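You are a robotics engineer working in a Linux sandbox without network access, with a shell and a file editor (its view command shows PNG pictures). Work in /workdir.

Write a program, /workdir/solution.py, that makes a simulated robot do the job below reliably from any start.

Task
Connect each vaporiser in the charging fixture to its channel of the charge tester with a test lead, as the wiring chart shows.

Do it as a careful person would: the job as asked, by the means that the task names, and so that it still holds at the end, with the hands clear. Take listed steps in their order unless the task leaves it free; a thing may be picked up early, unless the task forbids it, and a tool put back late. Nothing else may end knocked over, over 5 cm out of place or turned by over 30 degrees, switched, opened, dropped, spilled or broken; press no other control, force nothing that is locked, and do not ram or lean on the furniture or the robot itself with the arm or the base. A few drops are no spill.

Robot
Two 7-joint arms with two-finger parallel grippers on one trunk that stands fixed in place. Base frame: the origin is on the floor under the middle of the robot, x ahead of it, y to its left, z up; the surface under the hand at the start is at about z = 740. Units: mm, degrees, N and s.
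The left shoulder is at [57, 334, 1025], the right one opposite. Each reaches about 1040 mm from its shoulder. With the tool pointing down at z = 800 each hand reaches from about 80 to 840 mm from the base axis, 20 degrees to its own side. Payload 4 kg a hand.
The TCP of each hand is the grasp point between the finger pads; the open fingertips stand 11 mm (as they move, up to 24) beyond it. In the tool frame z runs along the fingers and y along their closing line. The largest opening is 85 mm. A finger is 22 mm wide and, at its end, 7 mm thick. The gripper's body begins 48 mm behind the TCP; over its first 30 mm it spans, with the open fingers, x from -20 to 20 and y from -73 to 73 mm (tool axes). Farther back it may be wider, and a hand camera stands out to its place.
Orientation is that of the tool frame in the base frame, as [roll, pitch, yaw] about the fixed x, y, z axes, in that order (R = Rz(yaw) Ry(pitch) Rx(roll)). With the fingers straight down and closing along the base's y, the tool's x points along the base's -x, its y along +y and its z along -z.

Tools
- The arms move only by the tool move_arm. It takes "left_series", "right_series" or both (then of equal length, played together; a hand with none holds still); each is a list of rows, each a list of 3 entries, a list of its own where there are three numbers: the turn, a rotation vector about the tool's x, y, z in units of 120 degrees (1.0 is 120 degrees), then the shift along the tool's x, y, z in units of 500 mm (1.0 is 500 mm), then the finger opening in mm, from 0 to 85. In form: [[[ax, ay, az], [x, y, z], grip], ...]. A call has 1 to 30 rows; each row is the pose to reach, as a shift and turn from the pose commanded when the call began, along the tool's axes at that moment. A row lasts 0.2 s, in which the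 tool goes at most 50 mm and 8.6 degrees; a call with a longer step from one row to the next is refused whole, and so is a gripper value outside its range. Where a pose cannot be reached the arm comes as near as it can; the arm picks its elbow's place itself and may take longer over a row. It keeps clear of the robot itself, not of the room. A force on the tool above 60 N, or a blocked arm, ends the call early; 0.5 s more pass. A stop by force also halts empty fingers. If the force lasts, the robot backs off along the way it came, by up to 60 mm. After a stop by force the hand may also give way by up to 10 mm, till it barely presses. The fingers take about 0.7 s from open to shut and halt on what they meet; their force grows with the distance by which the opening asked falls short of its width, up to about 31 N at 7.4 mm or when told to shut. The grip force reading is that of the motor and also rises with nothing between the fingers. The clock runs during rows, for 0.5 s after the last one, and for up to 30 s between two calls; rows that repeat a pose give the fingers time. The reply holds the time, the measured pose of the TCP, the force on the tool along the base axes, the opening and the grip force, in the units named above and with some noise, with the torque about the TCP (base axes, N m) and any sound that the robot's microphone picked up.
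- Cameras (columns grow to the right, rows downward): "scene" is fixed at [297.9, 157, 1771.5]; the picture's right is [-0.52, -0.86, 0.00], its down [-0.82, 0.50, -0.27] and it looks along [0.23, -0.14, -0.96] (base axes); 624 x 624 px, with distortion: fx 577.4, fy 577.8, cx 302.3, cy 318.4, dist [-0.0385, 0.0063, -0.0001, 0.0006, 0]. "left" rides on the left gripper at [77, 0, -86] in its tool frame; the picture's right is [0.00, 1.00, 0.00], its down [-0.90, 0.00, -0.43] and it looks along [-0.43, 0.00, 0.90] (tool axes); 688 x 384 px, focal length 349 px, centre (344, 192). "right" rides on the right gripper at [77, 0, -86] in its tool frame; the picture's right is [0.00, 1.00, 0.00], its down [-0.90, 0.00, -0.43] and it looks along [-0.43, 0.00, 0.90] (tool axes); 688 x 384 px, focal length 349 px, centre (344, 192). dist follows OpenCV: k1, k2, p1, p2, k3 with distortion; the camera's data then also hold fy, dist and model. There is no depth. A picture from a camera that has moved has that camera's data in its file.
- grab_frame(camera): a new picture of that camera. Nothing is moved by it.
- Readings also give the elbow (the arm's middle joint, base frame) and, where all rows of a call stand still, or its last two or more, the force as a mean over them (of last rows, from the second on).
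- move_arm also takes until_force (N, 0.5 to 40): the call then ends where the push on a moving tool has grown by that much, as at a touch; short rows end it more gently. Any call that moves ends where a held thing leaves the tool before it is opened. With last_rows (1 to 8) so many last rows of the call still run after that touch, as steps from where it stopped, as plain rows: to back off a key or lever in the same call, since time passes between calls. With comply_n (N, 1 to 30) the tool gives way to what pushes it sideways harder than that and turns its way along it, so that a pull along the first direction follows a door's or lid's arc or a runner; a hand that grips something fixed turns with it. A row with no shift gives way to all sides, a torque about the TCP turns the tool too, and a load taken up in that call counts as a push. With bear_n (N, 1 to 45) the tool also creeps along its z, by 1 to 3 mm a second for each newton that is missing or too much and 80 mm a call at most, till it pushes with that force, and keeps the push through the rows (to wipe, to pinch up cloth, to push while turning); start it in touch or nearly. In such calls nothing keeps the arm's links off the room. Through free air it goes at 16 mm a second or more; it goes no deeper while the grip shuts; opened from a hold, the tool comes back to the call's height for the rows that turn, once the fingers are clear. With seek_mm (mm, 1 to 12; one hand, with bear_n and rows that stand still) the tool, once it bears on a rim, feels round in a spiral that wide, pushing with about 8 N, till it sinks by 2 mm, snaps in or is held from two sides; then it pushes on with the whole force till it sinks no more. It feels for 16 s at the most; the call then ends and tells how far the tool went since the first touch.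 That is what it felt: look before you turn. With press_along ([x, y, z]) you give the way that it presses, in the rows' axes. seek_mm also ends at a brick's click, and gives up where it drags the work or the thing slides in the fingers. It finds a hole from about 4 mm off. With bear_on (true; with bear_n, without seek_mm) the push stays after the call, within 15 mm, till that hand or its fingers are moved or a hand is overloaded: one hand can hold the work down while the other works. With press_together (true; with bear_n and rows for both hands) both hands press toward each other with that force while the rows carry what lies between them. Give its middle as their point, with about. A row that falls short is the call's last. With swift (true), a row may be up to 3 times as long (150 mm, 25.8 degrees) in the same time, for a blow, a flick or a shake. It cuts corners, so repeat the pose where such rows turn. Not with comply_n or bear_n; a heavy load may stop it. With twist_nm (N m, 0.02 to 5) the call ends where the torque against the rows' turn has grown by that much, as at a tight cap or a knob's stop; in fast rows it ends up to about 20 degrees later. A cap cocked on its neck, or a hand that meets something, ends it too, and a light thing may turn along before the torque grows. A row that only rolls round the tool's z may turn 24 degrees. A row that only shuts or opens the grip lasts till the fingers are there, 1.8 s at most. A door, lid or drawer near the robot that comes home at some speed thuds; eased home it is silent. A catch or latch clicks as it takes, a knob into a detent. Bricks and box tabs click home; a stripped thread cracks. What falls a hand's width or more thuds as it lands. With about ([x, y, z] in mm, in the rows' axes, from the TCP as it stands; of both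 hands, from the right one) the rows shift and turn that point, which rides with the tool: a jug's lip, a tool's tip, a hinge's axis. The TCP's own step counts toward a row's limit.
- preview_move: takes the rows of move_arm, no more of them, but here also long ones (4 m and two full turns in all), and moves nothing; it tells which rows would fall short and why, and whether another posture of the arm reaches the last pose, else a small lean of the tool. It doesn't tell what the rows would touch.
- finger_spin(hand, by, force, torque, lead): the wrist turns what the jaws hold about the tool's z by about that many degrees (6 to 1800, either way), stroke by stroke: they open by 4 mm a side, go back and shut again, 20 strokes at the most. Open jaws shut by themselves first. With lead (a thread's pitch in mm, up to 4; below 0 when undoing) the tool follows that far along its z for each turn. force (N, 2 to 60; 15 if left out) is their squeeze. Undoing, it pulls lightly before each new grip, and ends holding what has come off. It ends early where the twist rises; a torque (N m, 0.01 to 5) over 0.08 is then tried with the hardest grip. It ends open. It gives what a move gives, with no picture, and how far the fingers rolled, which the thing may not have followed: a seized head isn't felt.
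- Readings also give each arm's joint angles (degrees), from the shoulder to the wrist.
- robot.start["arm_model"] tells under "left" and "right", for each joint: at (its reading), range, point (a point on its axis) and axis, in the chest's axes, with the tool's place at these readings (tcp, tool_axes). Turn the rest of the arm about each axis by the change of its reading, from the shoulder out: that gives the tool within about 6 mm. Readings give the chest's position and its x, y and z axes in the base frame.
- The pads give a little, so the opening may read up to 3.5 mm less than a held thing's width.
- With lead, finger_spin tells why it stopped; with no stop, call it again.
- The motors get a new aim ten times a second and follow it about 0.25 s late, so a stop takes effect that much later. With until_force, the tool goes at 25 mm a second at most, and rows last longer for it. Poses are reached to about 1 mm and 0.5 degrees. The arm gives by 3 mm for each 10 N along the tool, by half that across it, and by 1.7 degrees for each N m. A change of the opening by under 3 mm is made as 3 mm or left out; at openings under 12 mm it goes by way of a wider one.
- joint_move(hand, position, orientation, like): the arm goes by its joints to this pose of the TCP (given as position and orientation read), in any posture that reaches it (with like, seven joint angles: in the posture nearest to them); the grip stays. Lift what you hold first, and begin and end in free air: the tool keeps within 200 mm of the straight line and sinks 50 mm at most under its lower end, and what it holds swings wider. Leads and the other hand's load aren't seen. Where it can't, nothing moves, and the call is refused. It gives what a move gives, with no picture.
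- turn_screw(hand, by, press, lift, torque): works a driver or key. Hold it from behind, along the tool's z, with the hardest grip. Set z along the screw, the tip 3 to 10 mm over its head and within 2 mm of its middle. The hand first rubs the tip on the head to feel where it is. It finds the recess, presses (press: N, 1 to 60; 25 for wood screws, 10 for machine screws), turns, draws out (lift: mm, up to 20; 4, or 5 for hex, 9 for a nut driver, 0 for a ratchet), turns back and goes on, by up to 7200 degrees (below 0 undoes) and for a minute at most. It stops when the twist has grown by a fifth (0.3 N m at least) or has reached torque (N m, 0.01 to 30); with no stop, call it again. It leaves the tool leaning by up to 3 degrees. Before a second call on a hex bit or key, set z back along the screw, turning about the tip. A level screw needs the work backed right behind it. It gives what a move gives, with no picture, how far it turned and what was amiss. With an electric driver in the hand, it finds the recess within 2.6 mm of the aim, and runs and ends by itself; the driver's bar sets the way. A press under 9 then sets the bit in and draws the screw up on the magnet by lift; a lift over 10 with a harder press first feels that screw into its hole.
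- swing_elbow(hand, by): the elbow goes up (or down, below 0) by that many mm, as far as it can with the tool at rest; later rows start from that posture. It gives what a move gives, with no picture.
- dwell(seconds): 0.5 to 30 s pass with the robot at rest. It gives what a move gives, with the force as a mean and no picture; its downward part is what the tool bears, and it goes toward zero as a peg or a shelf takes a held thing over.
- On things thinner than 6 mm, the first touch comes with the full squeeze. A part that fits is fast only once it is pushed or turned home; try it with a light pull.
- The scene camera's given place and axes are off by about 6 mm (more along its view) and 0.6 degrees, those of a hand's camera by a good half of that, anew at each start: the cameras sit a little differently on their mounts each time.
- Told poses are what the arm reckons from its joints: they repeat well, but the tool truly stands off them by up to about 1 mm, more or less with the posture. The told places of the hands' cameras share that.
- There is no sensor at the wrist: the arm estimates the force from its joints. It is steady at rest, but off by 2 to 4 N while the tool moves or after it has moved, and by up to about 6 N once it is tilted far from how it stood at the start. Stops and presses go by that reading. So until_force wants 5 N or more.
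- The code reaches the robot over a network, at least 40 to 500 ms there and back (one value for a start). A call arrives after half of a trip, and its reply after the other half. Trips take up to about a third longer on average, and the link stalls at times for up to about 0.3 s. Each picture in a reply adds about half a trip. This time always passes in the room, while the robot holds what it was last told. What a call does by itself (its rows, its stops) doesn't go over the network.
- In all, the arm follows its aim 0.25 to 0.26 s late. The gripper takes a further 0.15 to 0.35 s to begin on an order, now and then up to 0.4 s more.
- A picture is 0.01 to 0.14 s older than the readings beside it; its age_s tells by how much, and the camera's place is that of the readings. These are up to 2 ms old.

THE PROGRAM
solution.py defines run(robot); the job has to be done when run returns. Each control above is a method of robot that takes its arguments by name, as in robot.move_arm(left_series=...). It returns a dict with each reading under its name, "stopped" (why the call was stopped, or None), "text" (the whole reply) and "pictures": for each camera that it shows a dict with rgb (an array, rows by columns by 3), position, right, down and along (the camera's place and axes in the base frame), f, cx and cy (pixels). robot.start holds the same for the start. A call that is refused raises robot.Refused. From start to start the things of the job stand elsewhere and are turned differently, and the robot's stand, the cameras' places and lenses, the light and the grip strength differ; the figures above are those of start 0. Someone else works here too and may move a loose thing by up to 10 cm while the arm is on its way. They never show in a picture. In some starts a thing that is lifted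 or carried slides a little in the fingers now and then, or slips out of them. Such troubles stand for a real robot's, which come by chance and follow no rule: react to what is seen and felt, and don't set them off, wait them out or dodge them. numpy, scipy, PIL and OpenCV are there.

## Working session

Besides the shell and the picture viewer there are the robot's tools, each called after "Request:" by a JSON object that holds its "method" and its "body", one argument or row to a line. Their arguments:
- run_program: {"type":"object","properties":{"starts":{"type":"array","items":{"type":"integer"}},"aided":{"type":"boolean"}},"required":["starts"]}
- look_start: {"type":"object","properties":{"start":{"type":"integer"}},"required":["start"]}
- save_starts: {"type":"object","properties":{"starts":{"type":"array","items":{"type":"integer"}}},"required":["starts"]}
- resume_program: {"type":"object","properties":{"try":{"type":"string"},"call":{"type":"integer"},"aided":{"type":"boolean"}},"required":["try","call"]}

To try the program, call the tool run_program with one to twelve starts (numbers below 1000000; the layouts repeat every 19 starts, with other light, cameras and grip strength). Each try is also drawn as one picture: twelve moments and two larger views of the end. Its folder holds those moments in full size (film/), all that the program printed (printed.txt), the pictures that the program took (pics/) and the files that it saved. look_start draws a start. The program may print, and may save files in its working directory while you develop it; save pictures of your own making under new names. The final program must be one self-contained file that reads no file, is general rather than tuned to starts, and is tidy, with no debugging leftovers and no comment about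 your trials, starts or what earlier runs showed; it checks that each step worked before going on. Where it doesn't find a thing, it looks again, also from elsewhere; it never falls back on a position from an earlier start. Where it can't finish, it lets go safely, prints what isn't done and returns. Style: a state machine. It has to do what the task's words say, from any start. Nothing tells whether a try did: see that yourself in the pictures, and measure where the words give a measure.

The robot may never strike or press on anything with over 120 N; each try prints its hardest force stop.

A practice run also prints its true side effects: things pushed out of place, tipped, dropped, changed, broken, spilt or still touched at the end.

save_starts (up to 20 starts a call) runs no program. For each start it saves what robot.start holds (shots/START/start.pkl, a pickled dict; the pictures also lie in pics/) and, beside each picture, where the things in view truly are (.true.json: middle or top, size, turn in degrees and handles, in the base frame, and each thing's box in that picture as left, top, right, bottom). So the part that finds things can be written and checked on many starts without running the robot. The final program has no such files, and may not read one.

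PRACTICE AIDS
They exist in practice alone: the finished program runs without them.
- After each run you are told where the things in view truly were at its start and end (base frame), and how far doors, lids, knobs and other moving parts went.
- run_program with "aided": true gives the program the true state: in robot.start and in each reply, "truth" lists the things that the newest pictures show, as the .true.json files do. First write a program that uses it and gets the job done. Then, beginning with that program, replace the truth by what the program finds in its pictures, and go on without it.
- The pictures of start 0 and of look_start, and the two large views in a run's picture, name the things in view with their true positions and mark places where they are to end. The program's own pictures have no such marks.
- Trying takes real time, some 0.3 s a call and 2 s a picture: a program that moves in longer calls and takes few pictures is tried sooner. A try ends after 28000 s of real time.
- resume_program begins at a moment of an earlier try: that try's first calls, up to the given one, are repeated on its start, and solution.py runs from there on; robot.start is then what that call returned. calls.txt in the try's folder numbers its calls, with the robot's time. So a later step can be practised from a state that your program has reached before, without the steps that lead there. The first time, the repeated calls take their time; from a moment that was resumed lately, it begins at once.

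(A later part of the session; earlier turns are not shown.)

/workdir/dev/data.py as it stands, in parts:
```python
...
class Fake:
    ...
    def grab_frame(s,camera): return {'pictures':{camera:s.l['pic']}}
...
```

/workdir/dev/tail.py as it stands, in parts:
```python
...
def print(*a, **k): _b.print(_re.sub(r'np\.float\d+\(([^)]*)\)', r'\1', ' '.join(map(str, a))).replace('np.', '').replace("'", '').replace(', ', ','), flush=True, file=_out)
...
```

```bash
cd /workdir && cp solution.py /tmp/v3_check.py && diff -q solution.py dev/final_v3.py; cat dev/tail.py dev/rec.py; cat dev/sum.sh; cat src/c_bench.py
```

```text
# ---- debug tail (development only)
import builtins as _b, re as _re
_out = open('log.txt', 'w')
def print(*a, **k): _b.print(_re.sub(r'np\.float\d+\(([^)]*)\)', r'\1', ' '.join(map(str, a))).replace('np.', '').replace("'", '').replace(', ', ','), flush=True, file=_out)
def _f(a): return np.round(np.asarray(a, float), 1).tolist()
def _pp(p): return '%s y%.0f t%.0f r%.0f' % (_f(p.place), p.yaw, p.tilt, p.roll)
def _near(truth, name, place):
    c = [t for t in truth or [] if t['name'] == name]
    if not c: return None
    t = min(c, key=lambda t: np.linalg.norm(np.array(t['centre']) - place))
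    return _f(np.array(t['centre']) - place), round(t['yaw'] + 90), t.get('tilt')
import io as _io
_RESUME = None; _snaps = []; _rooms = []; _base = [0]
class _P(_pk.Pickler):
    def persistent_id(s, o):
        if isinstance(o, Kind): return ('kind', o.name, o.height)
        if isinstance(o, type) and globals().get(o.__name__) is o and o.__module__ == Job.__module__: return ('cls', o.__name__)
        if isinstance(o, Room): return ('room', o._idx)
class _U(_pk.Unpickler):
    def persistent_load(s, p):
        if p[0] == 'kind': return next(k for k in globals().get('_ALLKINDS', KINDS) if k.name == p[1] and k.height == p[2])
        if p[0] == 'cls': return globals()[p[1]]
        views, low, high, level, rows, seated = _U(_io.BytesIO(s.rooms[p[1]])).load()
        for v in views: v.rgb = cv2.imdecode(v.rgb, 1)
        return Room(MatMap(views, low, high, level), rows, seated)
def _dumps(o): b = _io.BytesIO(); _P(b).dump(o); return b.getvalue()
_ri = Room.__init__
def _room_init(s, m, rows, seated):
    import copy
    _ri(s, m, rows, seated); s._idx = len(_rooms); vs = [copy.copy(v) for v in m.views]
    for v in vs: v.rgb = cv2.imencode('.png', v.rgb)[1]
    _rooms.append(_dumps((vs, m.low, m.low + m.seen.shape, m.level, rows, seated)))
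Room.__init__ = _room_init
def _snap(s, name):
    _snaps.append((s.rig.robot.n, name, _dumps(({k: v for k, v in s.__dict__.items() if k != 'rig'}, s.rig.mount, s.rig.opening))))
def _restore(s):
    snaps, rooms = _pk.load(open('/workdir/runs/%s/snaps.pkl' % _RESUME[0], 'rb'))
    n, name, blob = [x for x in snaps if x[0] == _RESUME[1] and (len(_RESUME) < 3 or x[1] == _RESUME[2])][0]
    u = _U(_io.BytesIO(blob)); u.rooms = rooms; d, s.rig.mount, s.rig.opening = u.load(); s.__dict__.update(d); s.rig.robot.n = n
    return getattr(s, _RESUME[3] if len(_RESUME) > 3 else name)
class _Job(Job):
    def work(s):
        R = s.rig.robot
        state = _restore(s) if _RESUME else s.begin
        while state is not None:
            R.tag = name = state.__name__
            _snap(s, name)
            if name == 'survey' and (len(s.seated[LARGE]) >= _LEADS or s.surveys >= _SURVEYS): break
            t = _tm.time(); state = state()
            if name not in ('release', 'begin', 'find_bench', 'calibrate', 'read_wiring', 'survey') and (name, state and state.__name__) not in (('insert', 'release'), ('clear_up', 'inspect'), ('inspect', 'survey'), ('lift', 'gauge'), ('gauge', 'insert'), ('make_room', 'choose'), ('rake', 'inspect'), ('carry', 'insert')): print('[%d] %.0fs %s -> %s' % (R.n, R.last['clock'], name, state and state.__name__), s.note(name), flush=True)
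    def note(s, name):
        R = s.rig.robot
        if name == 'find_sockets': return [(_f(r.middle), round(r.heading, 1)) for r in s.rows.values()]
        if name == 'choose' and s.lead and s.open_links and s.grasps: return s.lead.sure, s.make_way, [(_pp(g.pose), g.opening, round(g.cost)) for g in s.grasps.values() if g]
        if name == 'make_room': return _f(s.stroke[0].place), _pp(s.stroke[1]), s.stroke[2]
        if name == 'pick': return [(g and (_pp(g.pose), g.opening, round(g.plug.score, 2))) for g in s.grasps.values()], [s.rig.width(k.hand) for k in s.grasps]
        return ''
    def set_down(s, kind, wanted, anchor):
        spot = super().set_down(kind, wanted, anchor); print('    set_down', kind.name, _f(spot), 'anchor', _f(anchor)); return spot
    def gauge(s):
        R = s.rig.robot; was = dict(s.holds); _fits.clear(); r = super().gauge()
        for k, h in was.items():
            f = [x for kk, x in _fits if kk is k]
            if f: print('    G', k.name[0], 't%d r%d' % (h.tilt, h.roll), [x and round(float(x[1]), 1) for x in f], _f(f[-1][0]) if len(f) == 3 and f[-1] else '', _DBG and len(f) == 3 and (s.rig.look(k.hand) and _near(R.truth, k.name + ' plug', s.rig.pose(k.hand).to_base(h.inside))) or '')
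        return r
    def put_back(s):
        print('    put_back widths', [s.rig.width(h) for h in HANDS]); r = super().put_back(); print('    ends', [_f(e) for e in s.ends.values()]); return r
    def push_home(s, kind, up, left):
        ok = super().push_home(kind, up, left)
        p = s.rig.pose(kind.hand); c = p.to_base(s.holds[kind].inside) - s.rows[kind].socket(s.link[kind])
        if not ok or up or left: print('    push', kind.name, up, left, ok, 'plug-socket', _f(c), 'tilt %.1f' % p.tilt, _f(s.rig.force(kind.hand)))
        return ok
    def take(s, grasps):
        r = super().take(grasps)
        if r: print('    take failed', [k.name for k in r], [(_f(s.rig.pose(k.hand).place - g.pose.place)) for k, g in grasps.items()], 'widths', s.rig.robot.widths[-3:])
        return r
_fits = []; _fh = fit_held_plug
def fit_held_plug(views, kind, *a):
    r = _fh(views, kind, *a); _fits.append((kind, r)); return r
_pair = pair_plugs
def pair_plugs(*a):
    leads = _pair(*a)
    print('    leads', [([(int(p.place[0]), int(p.place[1]), round(p.score, 2)) + ('^',) * p.on_side for p in l.plugs.values()], l.sure) for l in leads])
    return leads
_tow = Room.plan_tow
def _pt(s, held, stuck):
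    r = _tow(s, held, stuck); print('    tow', held.kind.name, 'stuck', _f(stuck.place), [x if x is None else _f(x) for x in r]); return r
Room.plan_tow = _pt
_ls = looks_seated
def looks_seated(view, plug):
    r = _ls(view, plug)
    if not r: print('    DOUBT', plug.kind.name, _f(plug.place))
    return r
_move = Rig.move
def _mv(s, paths, *a, **k):
    ok = _move(s, paths, *a, **k)
    if not ok and not s.reading['stopped'] and not k.get('until_force'): print('    SHORT', {h: (_pp(s.pose(h)), _pp(p[-1] if isinstance(p, list) else p), s.reading[h + '_joint angles']) for h, p in paths.items()})
    return ok
Rig.move = _mv
if _DBG == 2:
    _pg = Room.plan_grasp
    def _pg2(s, plug, to_tow=False, close_up=None):
        g = _pg(s, plug, to_tow, close_up)
        if g and close_up and g.cost < 1:
            t = float(np.random.default_rng(int(plug.place[0] * 7)).choice([-10, -5, 0, 8, 14, 20])); spot = plug.point(-plug.kind.setback)
            p = Pose(spot, g.pose.yaw, t); p = p.shifted(spot - p.to_base([0.0, 0.0, fingertip(g.opening)]))
            low = p.to_base([(x, 0, fingertip(plug.kind.width)) for x in (-9.0, 9.0)])[:, 2].min()
            g = Grasp(plug, p.shifted((s.level + 0.7 - low) * UP), g.opening, 0)
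        return g
    Room.plan_grasp = _pg2
def run(robot):
    R = _Rec(robot)
    t = _tm.time()
    try: _Job(R).work()
    finally: R.save(); _pk.dump((_snaps, _rooms), open('snaps.pkl', 'wb')); print('real', round(_tm.time() - t))

# ---- recording wrapper (development only)
import pickle as _pk, time as _tm
class _Rec:
    def __init__(s, robot):
        s._r = robot; s.start = robot.start; s.Refused = robot.Refused; s.log = []; s.last = robot.start; s.tag = ''; s.n = 0; s.truth = None; s.widths = []
    def __getattr__(s, name):
        f = getattr(s._r, name)
        def call(**kw):
            r = f(**kw); s.n += 1
            if name == 'grab_frame':
                c = kw['camera']; s.truth = r.get('truth')
                s.log.append(dict(tag=s.tag, cam=c, pic=r['pictures'][c], call=s.n, state={k: v for k, v in s.last.items() if k not in ('pictures', 'arm_model')}, truth=r.get('truth')))
            elif name != 'preview_move':
                s.last = r; s.widths.append((r['left_gripper_width'], r['right_gripper_width']))
                if (r.get("stopped") and "as was asked" not in str(r.get("stopped"))) or (r.get('heard') and 'snap' not in str(r.get('heard'))): print('   [%d]' % s.n, name, 'stopped:', str(r.get('stopped'))[:90], 'heard:', r.get('heard'))
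            return r
        return call
    def save(s):
        for l in s.log:
            l['pic'] = dict(l['pic']); l['pic']['png'] = cv2.imencode('.png', l['pic'].pop('rgb'))[1]
        _pk.dump(s.log, open('log.pkl', 'wb'))
#!/bin/bash
for d in "$@"; do s=${d##*start}; echo "== $d (layout $((s%19))) G: $(grep -E '^    G ' $d/log.txt | grep -E '\[(None,)*[0-9.]+\]  $' | sed -E 's/.*[,\[]([0-9.]+)\].*/\1/' | sort -n | tr '\n' ' ')"; grep -v "^    leads" $d/log.txt | grep -v -E '^    G .*\[(None,)*[0-9.]+\]  $' | grep -v "find_sockets -> read_wiring" | grep -v "pick -> lift" | grep -v "finish" | grep -v "lift -> tug" | grep -v "tug -> gauge" | grep -v "clear_up -> put_back" | grep -v "put_back -> clear_up" | grep -v "^real" | grep -v -E "choose -> pick \((True|False)_?,False_?,\[\([^)]*,[0-9]\),\([^)]*,[0-9]\)\]\)" | cut -c1-170; done


# ---------------------------------------------------------------- fixture, tester and chart

@dataclass(frozen=True)
class Kind:
    """A kind of plug with its row of sockets, and the hand that works it."""
    name: str
    hand: str
    length: float        # of the plug's body
    width: float
    height: float
    nose: float          # length of the metal nose
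    nose_width: float
    pitch: float         # between sockets
    socket: tuple        # width and height of a socket's rim
    housing: tuple       # half length and height of what holds the sockets
    setback: float       # the fingers take the body this far behind its middle


SMALL = Kind("small", "left", 24.0, 13.0, 8.0, 7.0, 8.5, 48.0, (11.3, 5.3), (132.0, 53.0), 2.0)
LARGE = Kind("large", "right", 26.0, 17.0, 9.0, 9.0, 12.0, 42.0, (14.5, 6.8), (117.0, 82.0), 4.0)
KINDS = (SMALL, LARGE)
OTHER = {SMALL: LARGE, LARGE: SMALL}
BENCH_HEIGHT = 740.0
SOCKET_HEIGHT = 40.0
SOCKET_SHADE = 1.3      # seen from above, a socket's dark opening appears this far below its axis
LINE = 64
HUES = {"red": 0.0, "yellow": 48.0, "green": 130.0, "blue": 222.0}


@dataclass
class Row:
    """Five sockets side by side, counted from the left; plugs go in along the heading."""
    kind: Kind
    middle: np.ndarray
    heading: float

    def socket(self, index):
        return self.middle + np.multiply.outer(2.0 - np.asarray(index), self.kind.pitch * unit(self.heading + 90.0))

    def patch(self, index, across, up):
        """Points on the face around a socket, as the rows and columns of an upright picture."""
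        return self.socket(index) + across[None, :, None] * unit(self.heading - 90.0) + up[:, None, None] * UP

    @property
    def mat(self):
        return self.middle[2] + SOCKET_SHADE - SOCKET_HEIGHT


def colour_masks(rgb):
    """A mask for each strong colour, once the palest things in the picture are made neutral."""
    smooth = cv2.blur(rgb, (3, 3)).astype(np.float32) / 255.0
    pale = smooth.min(axis=2)
    white = smooth[pale >= np.percentile(pale, 98)].mean(axis=0)
    hue, saturation, value = cv2.split(cv2.cvtColor(smooth * (white.mean() / white), cv2.COLOR_RGB2HSV))
    return {name: (np.abs(wrap(hue - wanted)) < 13.0) & (saturation > 0.48) & (value > 0.2)
            for name, wanted in HUES.items()}


def blobs(mask, least):
    """Pixel lists (column, row) of the connected parts of a mask that have at least so many pixels."""
    count, labels, stats, _ = cv2.connectedComponentsWithStats(mask.astype(np.uint8))
    return [np.argwhere(labels == k)[:, ::-1].astype(float) for k in range(1, count) if stats[k, 4] >= least]


def one_of_each(found):
    """Every way to take one of the largest few blobs of each colour."""
    choices = [[]]
    for parts in found:
        choices = [taken + [part] for taken in choices for part in sorted(parts, key=len)[-4:]]
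    return choices


def find_fixture(view):
    """Rough middle of the row of vaporiser sockets, from the coloured vaporisers lying side by side."""
    level = BENCH_HEIGHT + SOCKET_HEIGHT
    found = [[view.meet(part, UP, level) for part in blobs(mask, 150)] for mask in colour_masks(view.rgb).values()]
    for parts in sorted(one_of_each(found), key=lambda parts: -sum(map(len, parts))):
        fronts = np.array([np.median(part[part[:, 0] < np.percentile(part[:, 0], 30)], axis=0) for part in parts])
        gaps = np.diff(np.sort(fronts[:, 1]))
        slots = np.clip(np.round(gaps / SMALL.pitch), 1, 2)
        miss = max(np.abs(gaps - slots * SMALL.pitch).max(), np.ptp(fronts[:, 0]) / 2.0)
        if slots.sum() <= 4 and miss < 14.0:
            return fronts.mean(axis=0)
    return None


def socket_likeness(view, kind, near):
    """How much darker a socket-sized spot is than each of its four sides, for every pixel."""
    corners = view.project([near, near + [0.0, kind.socket[0], 0.0], near + [0.0, 0.0, kind.socket[1]]])
    wide, high = (np.linalg.norm(corner - corners[0]) for corner in corners[1:])
    size = (2 * int(0.3 * wide) + 1, 2 * int(0.25 * high) + 1)
    spot = cv2.blur(view.rgb.max(axis=2).astype(np.float32), size) + 8.0
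    shifts = ((0, 1.1 * wide), (0, -1.1 * wide), (1.15 * high, 0), (-1.15 * high, 0))
    sides = np.min([ndimage.shift(spot, shift, order=1, mode="nearest") for shift in shifts], axis=0)
    return np.clip(1.0 - spot / sides, 0.0, 0.6)


def socket_pixel(view, row, index):
    """Middle of a socket in the picture, looked for near where the row has it."""
    across, up = np.arange(-13.0, 13.1, 0.25), np.arange(7.0, -7.1, -0.25)
    points = row.patch(index, across, up)
    patch = view.sample(view.rgb, points)
    if np.isnan(patch).any():
        return None
    odd = np.linalg.norm(patch - np.median(patch.reshape(-1, 3), axis=0), axis=2)
    odd = np.clip(odd / (np.percentile(odd, 92) + 1e-6) - 0.25, 0.0, 0.4)
    wide, high = (2 * int(2.0 * side) + 1 for side in row.kind.socket)
    fit = cv2.GaussianBlur(cv2.blur(odd, (wide, high), borderType=cv2.BORDER_CONSTANT), (0, 0), 2.0)
    weight = np.maximum(fit - 0.93 * fit.max(), 0.0)
    return view.project((points * weight[..., None]).sum(axis=(0, 1)) / weight.sum())


def find_row(view, kind, near):
    """The row of five sockets that a view shows near a place, or None."""
    likeness = socket_likeness(view, kind, near)
    middles = near + np.mgrid[-45:45:1.5, -90:90:2.0, -12:12.1:2.0].reshape(3, -1).T
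    best, row = 0.0, None
    for heading in (0.0, -2.0, 2.0, -4.0, 4.0):
        offsets = Row(kind, np.zeros(3), heading).socket(np.arange(5))
        score = np.sqrt(values_at(likeness, view.project(middles[:, None] + offsets))).mean(axis=1)
        if score.max() > best:
            best, row = score.max(), Row(kind, middles[score.argmax()], heading)
    if best < 0.4:
        return None
    for _ in range(2):
        pixels = [socket_pixel(view, row, index) for index in range(5)]
        if any(pixel is None for pixel in pixels):
            return None
        fit = optimize.least_squares(
            lambda p: (view.project(Row(kind, p[:3], p[3]).socket(np.arange(5))) - pixels).ravel(),
            np.r_[row.middle, row.heading], loss="soft_l1", f_scale=0.3)
        row = Row(kind, fit.x[:3], fit.x[3])
    return row if np.abs(fit.fun).max() < 1.5 else None


def vaporiser_colours(view, row):
    """Colour names of the vaporisers from the left, or None unless all five are there."""
    masks, names = colour_masks(view.rgb), []
    for index in range(5):
        points = row.patch(index, np.arange(-14.0, 14.1), np.arange(-8.0, 8.1))
        shares = {name: np.nanmean(view.sample(mask, points)) for name, mask in masks.items()}
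        name = max(shares, key=shares.get)
        names.append(name if shares[name] > 0.35 else "white")
    return names if len(set(names)) == 5 else None


def glyph(ink):
    """The figure in a patch of ink, cut out and scaled to a standard size."""
    solid = ink > 0.45 * ink.max()
    rows, columns = np.flatnonzero(solid.any(axis=1)), np.flatnonzero(solid.any(axis=0))
    figure = cv2.resize(ink[rows[0]:rows[-1] + 1, columns[0]:columns[-1] + 1], (14, 20), interpolation=cv2.INTER_AREA)
    figure = cv2.GaussianBlur(figure, (0, 0), 0.9).ravel()
    return (figure - figure.mean()) / (np.linalg.norm(figure - figure.mean()) + 1e-9)


def channel_figures(view, row):
    """The figure printed over each socket of the tester, or None."""
    figures = []
    for index in range(5):
        patch = view.sample(view.rgb.mean(axis=2), row.patch(index, np.arange(-13.0, 13.1, 0.4), np.arange(35.5, 8.0, -0.4)))
        if np.isnan(patch).any():
            return None
        figures.append(glyph(np.clip(1.0 - patch / np.percentile(patch, 75, axis=1, keepdims=True), 0.0, 1.0)))
    return np.array(figures)


def find_swatches(view):
    """The chart's four coloured swatches, which stand in one column: name -> pixels."""
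    masks = colour_masks(view.rgb)
    found = [[part for part in blobs(mask, 120) if len(part) > 0.8 * cv2.contourArea(cv2.convexHull(part.astype(np.float32)))]
             for mask in masks.values()]
    best, best_miss = None, 0.3
    for parts in one_of_each(found):
        middles = np.array(sorted((part.mean(axis=0) for part in parts), key=lambda pixel: pixel[1]))
        sizes = np.sqrt([len(part) for part in parts])
        steps = np.diff(middles, axis=0)
        if steps[:, 1].min() > 0.4 * sizes.mean() and steps[:, 1].sum() < 6.0 * sizes.mean():
            miss = max(np.ptp(steps[:, 0] / steps[:, 1]), 0.5 * np.ptp(sizes) / sizes.mean())
            if miss < best_miss:
                best, best_miss = dict(zip(masks, parts)), miss
    return best


def flat_chart(view, swatches):
    """Ink of the chart seen square on, its lines LINE pixels apart, and the pixel of each swatch in it."""
    names = sorted(swatches, key=lambda name: -swatches[name][:, 1].mean())
    middles = np.array([swatches[name].mean(axis=0) for name in names])
    gaps = np.linalg.norm(np.diff(middles, axis=0), axis=1)
    lines = np.r_[2, 2 + np.cumsum(np.round(gaps / gaps.min()))]
    # Lines of print are level, so their direction in the picture fixes which way the card faces.
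    rays = view.rays(middles)
    pixels = np.concatenate([swatches[name] - middle for name, middle in zip(names, middles)])
    column = (middles[-1] - middles[0]) / (middles[-1, 1] - middles[0, 1])
    upright = np.c_[pixels[:, 0] - pixels[:, 1] * column[0], pixels[:, 1]]
    slope = np.polyfit(upright[:, 0], upright[:, 1], 1)[0]
    along = view.rays(middles.mean(axis=0) + [1.0 + slope * column[0], slope])
    right = np.cross(np.cross(view.rays(middles.mean(axis=0)), along), UP)
    right *= -np.sign(right @ view.axes[0]) / np.linalg.norm(right)
    # The swatches are evenly spaced on a line, which gives their depths up to a common scale.
    system = np.zeros((12, 10))
    for k, (ray, line) in enumerate(zip(rays, lines)):
        system[3 * k:3 * k + 3, :6] = np.c_[np.eye(3), line * np.eye(3)]
        system[3 * k:3 * k + 3, 6 + k] = -ray
    solution = np.linalg.svd(system)[2][-1]
    top, down = np.split(solution[:6] * np.sign(solution[6]) / np.linalg.norm(solution[3:6]), 2)
    down_steps, right_steps = np.mgrid[0:8 * LINE, -1.5 * LINE:12.5 * LINE] / LINE
    points = view.place + top + down_steps[..., None] * down + right_steps[..., None] * right
    grey = np.nan_to_num(view.sample(view.rgb.mean(axis=2), points))
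    paper = cv2.morphologyEx(grey, cv2.MORPH_CLOSE, np.ones((LINE // 2, LINE // 2), np.uint8))
    return 1.0 - (grey + 1.0) / (paper + 1.0), {name: (1.5 * LINE, line * LINE) for name, line in zip(names, lines)}


def last_figure(ink, start, dash):
    """The figure that ends the chart line running from `start` through a dash, or None."""
    slope = (dash[:, 1].mean() - start[1]) / (dash[:, 0].mean() - start[0])
    rows, columns = np.mgrid[-26:27, dash[:, 0].max() + 6:1.95 * dash[:, 0].mean() - 0.95 * start[0]]
    strip = values_at(ink, np.stack([columns, rows + start[1] + slope * (columns - start[0])], axis=-1))
    inked = np.flatnonzero(strip.max(axis=0) > 0.5 * strip[:, :120].max())
    spaces = np.flatnonzero(np.diff(inked) > 5)
    if not len(spaces):
        return None
    first, last = inked[spaces[-1] + 1], inked[-1]
    return glyph(strip[:, first - 2:last + 3]) if 6 <= last - first <= 32 else None


def read_chart(view, figures):
    """Colour name -> index of the tester socket that bears the same figure, or None."""
    swatches = find_swatches(view)
    if swatches is None:
        return None
    ink, starts = flat_chart(view, swatches)
    strokes = blobs(ink > 0.4 * np.percentile(ink[100:400, 170:700], 98), 100)
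    dashes = [part for part in strokes if np.ptp(part[:, 0]) > 55 and np.ptp(part[:, 1]) < 16
              and 330 < part[:, 0].mean() < 530 and 0.7 * LINE < part[:, 1].mean() < 6.5 * LINE]
    spare = {round(dash[:, 1].mean() / LINE) * LINE for dash in dashes} - {start[1] for start in starts.values()}
    if len(dashes) != 5 or len(spare) != 1:
        return None
    starts["white"] = (starts["red"][0], spare.pop())
    read = [last_figure(ink, start, min(dashes, key=lambda dash: abs(dash[:, 1].mean() - start[1])))
            for start in starts.values()]
    if any(figure is None for figure in read):
        return None
    likeness = np.array(read) @ figures.T
    channels = likeness.argmax(axis=1)
    if len(set(channels)) < 5 or likeness.max(axis=1).min() < 0.6:
        return None
    return dict(zip(starts, channels.tolist()))
```

```bash
cd /workdir && cat src/d_leads.py src/e_room.py; sed -n 278,290p src/f_job.py
```

```text
# ---------------------------------------------------------------- leads on the mat

RELIEF = 9.0            # length of the sleeve behind a plug's body
CABLE = 3.5
CABLE_LENGTH = 420.0    # from sleeve to sleeve
SPAN = CABLE_LENGTH + 2.0 * RELIEF + (SMALL.length + LARGE.length) / 2.0     # between the plugs of a taut lead


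@dataclass(eq=False)
class Plug:
    """A level plug; its place is the middle of its body and its heading that of its nose."""
    kind: Kind
    place: np.ndarray
    heading: float
    score: float = 0.0
    on_side: bool = False

    @property
    def shape(self):
        """Its measures as it lies."""
        kind = self.kind
        return replace(kind, width=kind.height, height=kind.width, nose_width=kind.socket[1] - 2.3) if self.on_side else kind

    def point(self, ahead, left=0.0):
        return self.place + np.multiply.outer(ahead, unit(self.heading)) + np.multiply.outer(left, unit(self.heading + 90.0))

    @property
    def tail(self):
        return self.point(-self.kind.length / 2.0 - RELIEF)


def unhidden(view):
    """Pixels that the hand's own fingers leave free."""
    tip, half = fingertip(view.opening), view.opening / 2.0
    corners = view.project(view.tool.to_base([[-11, -half, tip], [-11, half, tip], [11, 0, tip]]))
    rows, columns = np.indices(view.rgb.shape[:2])
    return (rows < corners[2, 1] - 4) | ((columns > corners[0, 0] + 1) & (columns < corners[1, 0] - 1))


def against_mat(view):
    """Each pixel's red, green and blue as multiples of the green mat's, which fills most of the view."""
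    smooth = cv2.GaussianBlur(view.rgb.astype(np.float32), (0, 0), 0.6) + 6.0
    middle = smooth[20:240, 190:500].reshape(-1, 3)
    tint = middle[:, 1] / middle[:, 0]
    low, high = np.percentile(tint, [50, 80])
    return smooth / np.median(middle[(tint >= low) & (tint <= high)], axis=0)


def whiteness(view):
    """0 on the mat and 1 on a lead or any other pale thing, also where it is so bright that its tint is lost."""
    red, green, _ = cv2.split(against_mat(view))
    pale = np.clip((np.log(red / green) - 0.07) / 0.2, 0.0, 1.0) * np.clip((green - 0.3) / 0.2, 0.0, 1.0)
    glaring = (cv2.GaussianBlur(view.rgb[..., 0].astype(np.float32), (0, 0), 0.6) - 225.0) / 22.0
    return np.maximum(pale, np.minimum(glaring, 1.0))


def bareness(view):
    """Where the view shows the bare mat, lit or shaded."""
    red, green, blue = cv2.split(cv2.blur(against_mat(view), (3, 3)))
    return (np.abs(np.log(red / green)) < 0.2) & (np.abs(np.log(blue / green)) < 0.15) & (green > 0.35)


def plug_probes(kind, slant):
    """Points (ahead, left, up, from the body's middle) that must look white (+) or not (-), with weights.
    `slant` is the direction from the camera, in the same axes, per unit of depth."""
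    half_length, half_width = kind.length / 2.0, kind.width / 2.0
    swell = 0.36 * kind.height * np.abs(slant)
    long, wide, tip = half_length + swell[0], half_width + swell[1], half_length + kind.nose + abs(slant[0])
    groups = []

    def add(weight, aheads, lefts):
        points = np.array([(a, side * left, 0.0) for a in aheads for left in lefts for side in (-1.0, 1.0)])
        groups.append(np.c_[points, np.full(len(points), weight / len(points))])

    body = np.linspace(2.0 - half_length, half_length - 2.0, 7)
    add(0.15, body, [0.5 * half_width])
    add(0.3, body, [wide - 1.0])
    add(-0.3, body, [wide + 1.0])
    add(0.12, [1.0 - long], [4.2, half_width - 1.5])
    add(-0.2, [-long - 1.0, -long - 4.0], [4.6, half_width - 1.0])
    add(0.12, -half_length - np.array([3.0, 7.0, 11.0, 14.0]), [0.5])
    add(0.2, [tip - 1.0, tip - 3.5], [1.0, kind.nose_width / 2.0 - 1.5])
    add(-0.16, [tip + 1.0], [1.0, kind.nose_width / 2.0 - 1.5])
    add(-0.08, [tip + 4.0], [0.5])
    return np.concatenate(groups)


def fit_plug(view, white, guess, turns, reach):
    """The plug that best fits a whiteness image, of those so far turned and shifted from a guess. A perfect fit scores 1."""
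    def best_of(plug, turns, shifts):
        best = replace(plug, score=-9.0)
        for heading in plug.heading + turns:
            axes = np.array([unit(heading), unit(heading + 90.0), UP])
            ray = axes @ (plug.place - view.place)
            probes = plug_probes(plug.shape, ray[:2] / -ray[2])
            places = plug.place + np.array([(a, b, 0.0) for a in shifts for b in shifts]) @ axes
            seen = values_at(white, view.project(places[:, None] + probes[:, :3] @ axes))
            scores = 1.0 - np.abs(seen - (probes[:, 3] > 0)) @ np.abs(probes[:, 3])
            if scores.max() > best.score:
                best = replace(plug, place=places[scores.argmax()], heading=heading, score=scores.max())
        return best

    plug = best_of(guess, np.asarray(turns, float), np.arange(-reach, reach + 0.1, 1.0))
    plug = best_of(plug, np.arange(-6.0, 6.1, 2.0), np.arange(-1.5, 1.6, 0.5))
    return best_of(plug, np.arange(-1.5, 1.6, 0.5), np.arange(-0.6, 0.61, 0.2))


def skew(view, plug):
    """By how many degrees the sides of a plug, seen from above, are turned from its heading."""
    grey, half_length, reach = view.rgb.mean(axis=2), plug.kind.length / 2.0, plug.kind.width / 2.0 + 4.0
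    aheads, lefts = np.mgrid[2.0 - half_length:half_length - 3.0:0.5, -reach:reach:0.25]

    def sharpness(turn):
        points = replace(plug, heading=plug.heading + turn).point(aheads, lefts)
        return np.square(np.diff(values_at(grey, view.project(points)).mean(axis=0))).sum()

    return max(np.arange(-10.0, 10.1, 0.5), key=sharpness)


def looks_seated(view, plug):
    """Whether a view from above shows a plug's body standing straight and ending just where it does at this place."""
    white, kind = whiteness(view), plug.kind
    sides = np.array([-1.0, 1.0]) * (kind.width / 2.0 - 1.8)
    body, behind = (np.array([values_at(white, view.project(plug.point(ahead - kind.length / 2.0, sides))) for ahead in aheads])
                    for aheads in ((3.0, 6.0, 9.0), (-2.5, -3.5)))
    return body.mean() > 0.75 and behind.mean(axis=0).min() < 0.5 and abs(skew(view, plug)) < 2.8


def held_outline(kind):
    """A plug's tip, and the two edges that bound it as the hand camera sees it: (ahead, left, up) from its middle."""
    half = kind.length / 2.0
    return np.array([[half + kind.nose, 0.0, 0.0], [half + kind.nose - 1.8, 0.0, kind.socket[1] / 2.0 - 1.4],
                     [0.5 - half, 0.0, 0.5 - kind.height / 2.0]])


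def fit_held_plug(views, kind, inside, tilt):
    """How a plug has moved in the fingers, from how far it reaches in views over different parts of the mat:
    its shift along the tool's x and z and the dip of its nose, and by how much its ends look out of place.
    None if its ends aren't seen."""
    camera, steps = views[0].tool.to_tool(views[0].place), np.arange(0.0, 45.0, 0.25)
    tints = [np.log(red / green) for red, green, _ in (cv2.split(against_mat(view)) for view in views)]

    def seen_end(way, lefts):
        points = inside + np.multiply.outer(steps, [-way, 0.0, 0.0])[:, None] + np.multiply.outer(lefts, [0.0, 1.0, 0.0])
        tint = np.min([values_at(image, view.project(view.tool.to_base(points))) for view, image in zip(views, tints)], axis=0)
        end = np.argmax(tint[:-10].mean(axis=1) < 0.5 * np.median(tint[:24]))
        return way * steps[end] if end > 0 and abs(tint[end + 6:end + 10].mean()) < 0.09 else np.nan

    def misses(change):
        rays = inside + [change[0], 0.0, change[1]] + held_outline(kind)[1:] @ Pose(inside, 0.0, tilt + change[2]).matrix - camera
        ends = inside[0] - camera[0] - rays[:, 0] * (inside[2] - camera[2]) / rays[:, 2]
        return np.r_[(ends - seen) / 0.4, change / [2.0, 2.5, 15.0]]

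    seen = np.array([seen_end(1.0, [-1.5, 0.0, 1.5]), seen_end(-1.0, np.array([-1.0, 1.0]) * (kind.width / 2.0 - 2.0))])
    if np.isnan(seen).any():
        return None
    return optimize.least_squares(misses, np.zeros(3)).x, 0.4 * np.abs(misses(np.zeros(3))).max()


def disc(width):
    return cv2.getStructuringElement(cv2.MORPH_ELLIPSE, (width, width))


def wider_than(mask, width):
    """The parts of a mask that a disc of this width fits into."""
    return cv2.morphologyEx(mask.astype(np.uint8), cv2.MORPH_OPEN, disc(width)) > 0


class MatMap:
    """Top view of the mat at one millimetre a cell, pieced together from views that look down on it."""

    def __init__(self, views, low, high, level):
        self.low, self.level = np.array(low, float), level
        cells = np.moveaxis(np.mgrid[low[0]:high[0], low[1]:high[1]], 0, -1)
        self.points = np.dstack([cells, np.full(cells.shape[:2], level + 2.5)])
        self.views, self.whites = views, [whiteness(view) for view in views]
        layers, faults = [], []
        for view, white in zip(views, self.whites):
            red = cv2.GaussianBlur(view.rgb[..., 0].astype(np.float32), (0, 0), 0.6)
            shine = red / (cv2.medianBlur(view.rgb[..., 0].copy(), 31) + 5.0)
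            layer = view.sample(np.dstack([white, shine, bareness(view), unhidden(view)]), self.points)
            layers.append(np.nan_to_num(layer))
            faults.append(np.where(layer[..., 3] > 0.99, np.abs(view.project(self.points)[..., 1] - 135.0), np.inf))
        self.source = np.argmin(faults, axis=0)
        self.seen = np.isfinite(np.min(faults, axis=0))
        layer = np.take_along_axis(np.array(layers), self.source[None, ..., None], axis=0)[0] * self.seen[..., None]
        self.white, self.shine, self.bare = layer[..., 0], layer[..., 1], layer[..., 2] > 0.5

    def extent(self):
        """The cells within the mat's outline."""
        joined = ~wider_than(~wider_than(self.bare, 7), 25)
        joined &= joined.sum(axis=0) > 0.45 * self.seen.sum(axis=0)
        outline = cv2.convexHull(max(blobs(joined, 1), key=len).astype(np.int32))
        return cv2.fillConvexPoly(np.zeros(self.bare.shape, np.uint8), outline, 1) > 0

    def at(self, layer, points):
        cells = np.asarray(points)[..., :2] - self.low
        return ndimage.map_coordinates(layer.astype(np.float32, copy=False), [cells[..., 0], cells[..., 1]], order=1)

    def cell(self, points):
        """Index of the cells nearest to these points."""
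        return tuple(np.clip(np.round(points[..., :2] - self.low).astype(int), 0, np.array(self.seen.shape) - 1).T)

    def headroom(self, heights, points):
        """The least height of these points over the raised cells of a layer of heights."""
        under = heights[self.cell(points)]
        return np.min(points[:, 2] - self.level - under, where=under > 0.0, initial=np.inf)

    def clutter(self, plug):
        """How high leads lie in each cell, with this plug left out."""
        kind, white = plug.shape, (self.white > 0.5).astype(np.uint8)
        view = self.views[self.source[self.cell(plug.place)]]
        corners = [plug.point(a * (kind.length / 2.0 + RELIEF), b * (kind.width / 2.0 + 1.2)) + c * kind.height / 2.0 * UP
                   for a, b, c in itertools.product((-1, 1), repeat=3)]
        cells = view.meet(view.project(corners), UP, self.level + 2.5)[:, :2] - self.low
        cv2.fillConvexPoly(white, cv2.convexHull(np.round(16.0 * cells[:, ::-1]).astype(np.int32)), 0, shift=4)
        return np.where(wider_than(white, 9), LARGE.height, CABLE * cv2.medianBlur(white, 3))

    def plugs(self, where):
        """The plugs that lie in these cells, best fits first."""
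        depth = cv2.distanceTransform(((self.white > 0.5) & self.seen).astype(np.uint8), cv2.DIST_L2, 5)
        depth = cv2.GaussianBlur(depth, (0, 0), 2.0) * where
        peaks = np.argwhere((depth == ndimage.maximum_filter(depth, 9)) & (depth > 3.2) & (depth < 16.0))
        fits, tried = [], []
        for cell in sorted(map(tuple, peaks), key=lambda cell: -depth[cell]):
            near = self.low + cell
            known = tried + [plug.place[:2] for plug in fits if plug.score > 0.85]
            if len(tried) < 60 and all(np.linalg.norm(place - near) > 8.0 for place in known):
                tried.append(near)
                fits += self.fits_at(cell, False, 0.55) if depth[cell] > 4.2 else []
                fits += self.fits_at(cell, True, 0.8) if depth[cell] < 6.0 else []
        plugs = []
        for plug in sorted(fits, key=lambda plug: -plug.score):
            if all(np.linalg.norm(plug.place - other.place) > 12.0 for other in plugs):
                plugs.append(plug)
        return plugs

    def fits_at(self, cell, on_side, least):
        """Plugs of either kind that fit around a cell with at least this score."""
        view, white = self.views[self.source[cell]], self.whites[self.source[cell]]
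        guesses = [Plug(kind, np.r_[self.low + cell, self.level], 0.0, on_side=on_side) for kind in KINDS]
        fits = [fit_plug(view, white, replace(guess, place=guess.place + guess.shape.height / 2.0 * UP), range(0, 360, 10), 6.0)
                for guess in guesses]
        return [plug for plug in fits if plug.score > least]

    def trace(self, plug, ends):
        """Follows every smooth white line from a plug for the length of a cable.
        Returns, for each of the plugs `ends`, the cost of the best way there."""
        stride, turns = 3.0, np.array([0.0, 3.5, -3.5, 8.0, -8.0, 14.0, -14.0, 22.0, -22.0])
        ridge = cv2.GaussianBlur(self.white * np.clip((self.shine - 1.05) / 0.45, 0.3, 1.0), (0, 0), 0.8)
        ridge = np.minimum(ridge / 0.8, 1.0)
        places, headings, costs = plug.tail[None, :2], np.array([plug.heading + 180.0]), np.zeros(1)
        results = np.full(len(ends), np.inf)
        for count in range(1, int((CABLE_LENGTH + 25.0) / stride)):
            parents = np.repeat(np.arange(len(costs)), len(turns))
            turn = np.tile(turns, len(costs))
            headings = headings[parents] + turn
            places = places[parents] + stride * np.c_[np.cos(np.radians(headings)), np.sin(np.radians(headings))]
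            costs = costs[parents] + 1.0 - self.at(ridge, places) + (turn / 18.0) ** 2
            order = np.argsort(costs)[:6000]
            keys = np.round(np.c_[places[order] / 1.2, headings[order] / 6.0]) @ [1e6, 1e3, 1.0]
            keep = order[np.sort(np.unique(keys, return_index=True)[1])[:1200]]
            places, headings, costs = places[keep], headings[keep], costs[keep]
            if count * stride > CABLE_LENGTH - 60.0:
                for k, end in enumerate(ends):
                    gaps = end.tail[:2] - places
                    length = count * stride + gaps @ unit(end.heading)[:2]
                    total = (costs + (np.linalg.norm(gaps, axis=1) / 2.5) ** 2 + (wrap(headings - end.heading) / 20.0) ** 2
                             + 12.0 * np.log1p(((length - CABLE_LENGTH) / 12.0) ** 2))
                    results[k] = min(results[k], total.min())
        return results


# ---------------------------------------------------------------- room for the gripper

TALL = 115.0            # assumed height of anything else that stands on the mat
FINGER = 7.0            # thickness of a fingertip
HANDS_APART = 230.0     # least distance of two plugs that the hands can take together
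TOW_HEIGHT = 150.0      # a lead is towed by one plug held this high, with the other
TOW_SPAN = 410.0        # trailing this far behind
TOPPLE = 40.0           # lean that lets a plug fall from its side onto its face
SHOULDER = np.array([57.0, 334.0, 1025.0])
WRIST = np.array([0.0, 0.0, -309.5])


def within_reach(hand, pose):
    """Whether the wrist is neither too near its shoulder nor too far from it."""
    return 262.0 < np.linalg.norm(pose.to_base(WRIST) - SHOULDER * [1.0, SIDE[hand], 1.0]) < 720.0


def gripper_hull(opening):
    """Points on the outside of the fingers, their links and the camera, in the tool frame."""
    half, rise = opening / 2.0, np.arange(0.0, 112.0, 3.0)
    levels = [0.0, 10.0, 37.0, 45.0, 51.0, 87.0, 111.0]
    across = np.interp(rise, levels, half + np.array([7.0, 14.0, 17.0, 31.0, 31.0, 61.0 - half / 2.0, 61.0 - half / 2.0]))
    along = np.interp(rise, levels, [11.0, 11.0, 11.0, 20.0, 20.0, 20.0, 45.0])
    shares = [(a, b) for a in (-1.0, 0.0, 1.0) for b in (-1.0, -0.5, 0.0, 0.5, 1.0)]
    rings = [np.c_[a * along, b * across, fingertip(opening) - rise] for a, b in shares]
    camera = [CAMERA_PLACE + [25.0 * a, 25.0 * b, 24.0] for a, b in shares]
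    return np.concatenate(rings + [camera])


def fingertip_sweep(opening, width):
    """Points that the ends of the fingers pass over as they shut on a thing of this width."""
    lefts = np.arange(width / 2.0 + 1.0, opening / 2.0 + FINGER + 0.1, 1.0)
    return np.array([(x, side * y, fingertip(opening)) for x in (-7.0, -3.5, 0.0, 3.5, 7.0) for y in lefts for side in (-1, 1)])


@dataclass
class Grasp:
    plug: Plug
    pose: Pose
    opening: float
    cost: float


@dataclass
class Hold:
    """A plug between the fingers: where its middle is in the tool frame, and the tool's lean that holds it level."""
    plug: Plug
    inside: np.ndarray
    tilt: float
    roll: float

    def pose(self, place, heading):
        pose = Pose(place, wrist_yaw(self.plug.kind.hand, heading), self.tilt, self.roll)
        return pose.shifted(-pose.matrix @ self.inside)

    def moved(self, change):
        """The hold after the plug has shifted along the tool's x and z and dipped its nose."""
        return replace(self, inside=self.inside + [change[0], 0.0, change[1]], tilt=float(np.clip(self.tilt + change[2], -25.0, 25.0)))

    def for_push(self):
        """The hold to aim by. A push dips the nose a little, and before the sockets the hand can lean only so far;
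        then the plug's tip is what has to meet the socket."""
        tip, tilt = held_outline(self.plug.kind)[0], float(np.clip(self.tilt + 1.5, -0.5, 22.0))
        turned = Pose(self.inside, 0.0, self.tilt).matrix - Pose(self.inside, 0.0, tilt).matrix
        return replace(self, inside=self.inside + tip @ turned, tilt=tilt)


def stretched(holds, middle, heading, span):
    """The poses that hold the plugs of a lead back to back on a line, so far apart."""
    return {kind.hand: hold.pose(middle + SIDE[kind.hand] * span / 2.0 * unit(heading), heading + 90.0 * (SIDE[kind.hand] - 1.0))
            for kind, hold in holds.items()}


class Room:
    """How high the fixture, the tester, seated plugs and other things stand over each cell of a map."""

    def __init__(self, mat_map, rows, seated):
        self.map, self.level = mat_map, mat_map.level
        heights, behind = np.zeros(mat_map.bare.shape), np.zeros(mat_map.bare.shape, bool)
        for kind, row in rows.items():
            ahead, left = ((mat_map.points - row.middle) @ unit(row.heading + turn) for turn in (0.0, 90.0))
            heights[(ahead > 0.0) & (np.abs(left) < kind.housing[0])] = kind.housing[1]
            behind |= (ahead > 0.0) & (np.abs(left) < kind.housing[0] + 25.0)
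            for index in seated[kind]:
                beside = np.abs(left - (2 - index) * kind.pitch) < kind.width / 2.0
                heights[beside & (ahead <= 0.0) & (ahead > -45.0)] = SOCKET_HEIGHT + kind.height / 2.0
        extent = mat_map.extent()
        others = wider_than(mat_map.seen & ~mat_map.bare & ~behind, 27)
        self.floor = ndimage.minimum_filter(extent & ~others, 9) & ~behind
        heights[others & ndimage.minimum_filter(extent, 21)] = TALL
        self.heights = ndimage.maximum_filter(heights, 3)
        self.berth = ndimage.maximum_filter(heights, 7)

    def plan_grasp(self, plug, to_tow=False, close_up=None, nose_up=False):
        """The best way to take a plug by its sides, or None. Leaning the tool keeps it off the fixture
        and the wrist off the shoulder; the fingertips stay above any lead that lies beside the plug.
        A plug that isn't to be plugged in may be taken nearer to its nose. One that lies nose up is
        taken with a lean, since before a socket the hand can lean forward but not back."""
        kind, mat_map, best = plug.shape, close_up or self.map, None
        clutter = mat_map.clutter(plug)
        tips = [(x, y * (kind.width / 2.0 + FINGER), fingertip(kind.width)) for x in (-9.0, 9.0) for y in (-1.0, 1.0)]
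        holds = [(0, 0.0), (10, 0.0), (20, 0.0)] + [(0, 8.0), (-7, 8.0)] * to_tow
        for roll, (tilt, forward), play in itertools.product((0, 4, -4, 8, -8, 11, -11, 13, -13), holds, (5.0, 3.0, 2.0)):
            opening, spot = kind.width + 2.0 * play, plug.point(forward - kind.setback)
            pose = Pose(spot, wrist_yaw(kind.hand, plug.heading), tilt, roll)
            pose = pose.shifted(spot - pose.to_base([0.0, 0.0, fingertip(opening)]))
            hull = pose.to_base(gripper_hull(opening))
            # Leaning fingers need all the depth they can get, so the lower one rests on the mat.
            sink = min(pose.to_base(tips)[:, 2].min() - self.level + (0.8 if roll else -0.7),
                       mat_map.headroom(clutter, pose.to_base(fingertip_sweep(opening, kind.width))) - 0.6,
                       self.map.headroom(self.heights, hull))
            pose = pose.shifted(-sink * UP)
            pads = pose.to_base([[0.0, side * kind.width / 2.0, fingertip(kind.width)] for side in (-1, 1)])
            bite = self.level + kind.height - pads[:, 2].max()
            tight = self.map.headroom(self.berth, hull) < sink + 1.0
            cost = (3.0 * max(kind.height - 0.7 - bite, 0.0) + 0.16 * roll ** 2 + 0.4 * abs(tilt) + 2.0 * (5.0 - play)
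                    + 0.5 * forward + 12.0 * tight + 20.0 * (nose_up and tilt < 10))
            if bite > 3.0 and within_reach(kind.hand, pose) and (best is None or cost < best.cost):
                best = Grasp(plug, pose, opening, cost)
        return best

    def crowding(self, plug):
        """For each cell, how badly the plug would be hemmed in if it lay there instead."""
        def shortfall(free, wanted):
            return np.maximum(wanted - cv2.distanceTransform(free.astype(np.uint8), cv2.DIST_L2, 5), 0.0)

        points, shoulder = self.map.points[..., :2], SHOULDER[:2] * [1.0, SIDE[plug.kind.hand]]
        clutter = self.map.clutter(plug)
        return (shortfall(clutter == 0.0, 26.0) + 2.0 * shortfall(clutter <= CABLE, 28.0)
                + shortfall(self.floor & self.map.seen, 30.0) + shortfall(self.heights < SMALL.housing[1], 75.0)
                + np.maximum(275.0 - np.linalg.norm(points - shoulder, axis=2), 0.0))

    def free_spot(self, plug, wanted, anchor):
        """Where to lay a plug: near a wanted place, with room for the fingers, and so far from
        the other end of its lead, which is at the anchor, that there is only a little slack."""
        points = self.map.points[..., :2]
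        span = np.linalg.norm(points - anchor[:2], axis=2)
        cost = (np.linalg.norm(points - wanted[:2], axis=2) + 12.0 * self.crowding(plug)
                + 30.0 * np.maximum(span - (SPAN - 35.0), 0.0) + 4.0 * np.maximum(SPAN - 65.0 - span, 0.0))
        place = np.r_[points[np.unravel_index(cost.argmin(), cost.shape)], self.level + plug.kind.height / 2.0]
        return Plug(plug.kind, place, heading_of(place - anchor))

    def free_line(self, holds, wanted):
        """Where to lay a lead straight whose plugs are both held: its middle, near a wanted place, and its heading."""
        crowdings, lines = {kind: self.crowding(hold.plug) for kind, hold in holds.items()}, []
        for back, left, turn in itertools.product(range(-45, 181, 15), range(-90, 91, 15), range(-20, 21, 10)):
            middle = np.r_[wanted[:2] + [-back, left], self.level + LARGE.height / 2.0]
            crowding = sum(crowdings[kind][self.map.cell(middle + SIDE[kind.hand] * SPAN / 2.0 * unit(90.0 + turn))] for kind in holds)
            lines.append((12.0 * crowding + math.hypot(back, left) + abs(turn), middle, 90.0 + turn))

        def fits(hand, pose):
            berth = np.concatenate([pose.to_base(gripper_hull(30.0) - [0.0, 0.0, rise]) for rise in (0.0, 80.0)])
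            return within_reach(hand, pose) and self.map.headroom(self.berth, berth) > 0.0

        lines = [line[1:] for line in sorted(lines, key=lambda line: line[0])]
        return next((line for line in lines if all(fits(*pair) for pair in stretched(holds, *line, SPAN).items())), lines[0])

    def plan_rake(self, plug, gap):
        """The pose in which shut fingertips stand on the mat just beyond a plug or its cable, and how far
        to draw them back from there to widen its gap to the sockets; None if they don't fit in."""
        kind, facing = plug.kind, float(np.clip(wrap(2.0 * plug.heading + 180.0) / 2.0, -20.0, 20.0))
        spots = [plug.point(-kind.length / 2.0 - RELIEF - 6.0), plug.place + (kind.width / 2.0 - 1.0) * unit(facing)]
        for spot, beyond, tilt in itertools.product(spots, (4.5, 2.5), (25.0, 35.0, 15.0)):
            pose = Pose(np.r_[spot[:2], self.level] + beyond * unit(facing), facing, tilt)
            pose = pose.shifted(-pose.matrix @ [11.0, 0.0, fingertip(0.0)])
            if self.map.headroom(self.heights, pose.to_base(gripper_hull(0.0))) > 0.0 and within_reach(kind.hand, pose):
                pulls = np.arange(max(58.0, gap + 10.0), 81.0, 2.0) - gap
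                costs = self.crowding(plug)[self.map.cell(plug.place - np.multiply.outer(pulls, unit(facing)))]
                return pose, pulls[costs.argmin()]
        return None

    def plan_tow(self, held, stuck):
        """Where to carry a held plug so that the lead's other plug is drawn to a free place, and that place."""
        crowding, hand, best = self.crowding(stuck), held.kind.hand, (np.inf, None, None)
        for turn, pull in itertools.product(range(-45, 46, 5), range(40, 161, 15)):
            way = unit(90.0 * SIDE[hand] + turn)
            freed, end = stuck.place + pull * way, stuck.place + (pull + TOW_SPAN) * way + TOW_HEIGHT * UP
            cost = 12.0 * crowding[self.map.cell(freed)] + pull + abs(turn)
            over_mat = self.floor[self.map.cell(end)]
            if over_mat and within_reach(hand, Pose(end + 20.0 * UP, heading_of(way))) and cost < best[0]:
                best = (cost, end, freed)
        return best[1:]

    # ---- taking a lead

    def pick(self):
        """Looks at the chosen plugs again from close above, and takes them."""
        rig = self.rig
        rig.opening.update({kind.hand: 50.0 for kind in self.grasps})
        above = {kind.hand: grasp.pose.shifted(70.0 * UP) for kind, grasp in self.grasps.items()}
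        if not self.reach_in({hand: [pose.shifted(50.0 * UP), pose] for hand, pose in above.items()}):
            return self.missed(self.grasps)
        for kind, grasp in self.grasps.items():
            plug, place = grasp.plug, np.round(grasp.plug.place[:2])
            close_up = MatMap([rig.look(kind.hand)], place - 55.0, place + 55.0, self.level)
```

```bash
cd /workdir && cp -r src src_bak8 && cat >> /tmp/tail_extra.py <<'E'
E
sed -i "s/print('    push', kind.name, up, left, ok, 'plug-socket', _f(c), 'tilt %.1f' % p.tilt, _f(s.rig.force(kind.hand)))/print('    push', kind.name, up, left, ok, 'plug-socket', _f(c), 'tilt %.1f' % p.tilt, _f(s.rig.force(kind.hand)), 'w', s.rig.width(kind.hand), str(s.rig.reading['stopped'])[:70], s.rig.reading.get('heard'))/" dev/tail.py && ./build 1 9 2 && grep -n "'w'" solution.py | cut -c1-100
```

```text
1658:_out = open('log.txt', 'w')
1726:        if not ok or up or left: print('    push', kind.name, up, left, ok, 'plug-socket', _f(c
```

Request:
{"method": "run_program", "body": {
  "starts": [98],
  "aided": true
}}

```text
start 98: the program ran to its end; ended at 130 s after 107 calls; force stops 0; side effects: none; picture: runs/045_start98/film.png
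truly, at the start (base frame, mm): test lead middle [385.0, -6.0, 742.0]; small plug middle [382.0, 223.0, 744.0], turned 1.0 degrees; large plug middle [389.0, -237.0, 744.0], turned -179.0 degrees; test lead middle [448.0, -56.0, 742.0]; small plug middle [451.0, 173.0, 744.0], turned -1.0 degrees; large plug middle [446.0, -287.0, 744.0], turned 179.0 degrees; test lead middle [486.0, -19.0, 742.0]; small plug middle [487.0, 209.0, 744.0], turned 0.0 degrees; large plug middle [486.0, -250.0, 744.0], turned 180.0 degrees; test lead middle [552.0, -115.0, 742.0]; small plug middle [536.0, 113.0, 744.0], turned 4.0 degrees; large plug middle [568.0, -345.0, 744.0], turned -176.0 degrees; test lead middle [628.0, -103.0, 742.0]; small plug middle [617.0, 125.0, 744.0], turned 2.0 degrees; large plug middle [637.0, -334.0, 744.0], turned -178.0 degrees; pink vaporiser middle [642.0, -415.0, 795.0], turned -96.0 degrees
truly, at the end (base frame, mm): test lead middle [385.0, -6.0, 742.0]; small plug middle [382.0, 223.0, 744.0], turned 1.0 degrees; large plug middle [389.0, -237.0, 744.0], turned -179.0 degrees; test lead middle [448.0, -56.0, 742.0]; small plug middle [451.0, 173.0, 744.0], turned -1.0 degrees; large plug middle [446.0, -287.0, 744.0], turned 179.0 degrees; test lead middle [480.0, -20.0, 742.0]; small plug middle [487.0, 209.0, 744.0], turned 0.0 degrees; large plug middle [486.0, -250.0, 744.0], turned 180.0 degrees; test lead middle [557.0, -66.0, 762.0]; small plug middle [644.0, 92.0, 780.0], turned -90.0 degrees; large plug middle [644.0, -229.0, 780.0], turned -90.0 degrees; test lead middle [532.0, -54.0, 757.0]; small plug middle [644.0, 44.0, 780.0], turned -90.0 degrees; large plug middle [644.0, -145.0, 780.0], turned -90.0 degrees; pink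 vaporiser middle [642.0, -415.0, 795.0], turned -96.0 degrees
```

```bash
cd /workdir && cat > solution.py <<'E'
def run(robot):
    print(robot.start["text"])
    print({k: v for k, v in robot.start.items() if k in ("stopped", "heard", "left_gripper_width", "left_wrist_force", "left_position", "left_orientation")})
    robot.grab_frame(camera="left")
E
```

```text
(no output)
```

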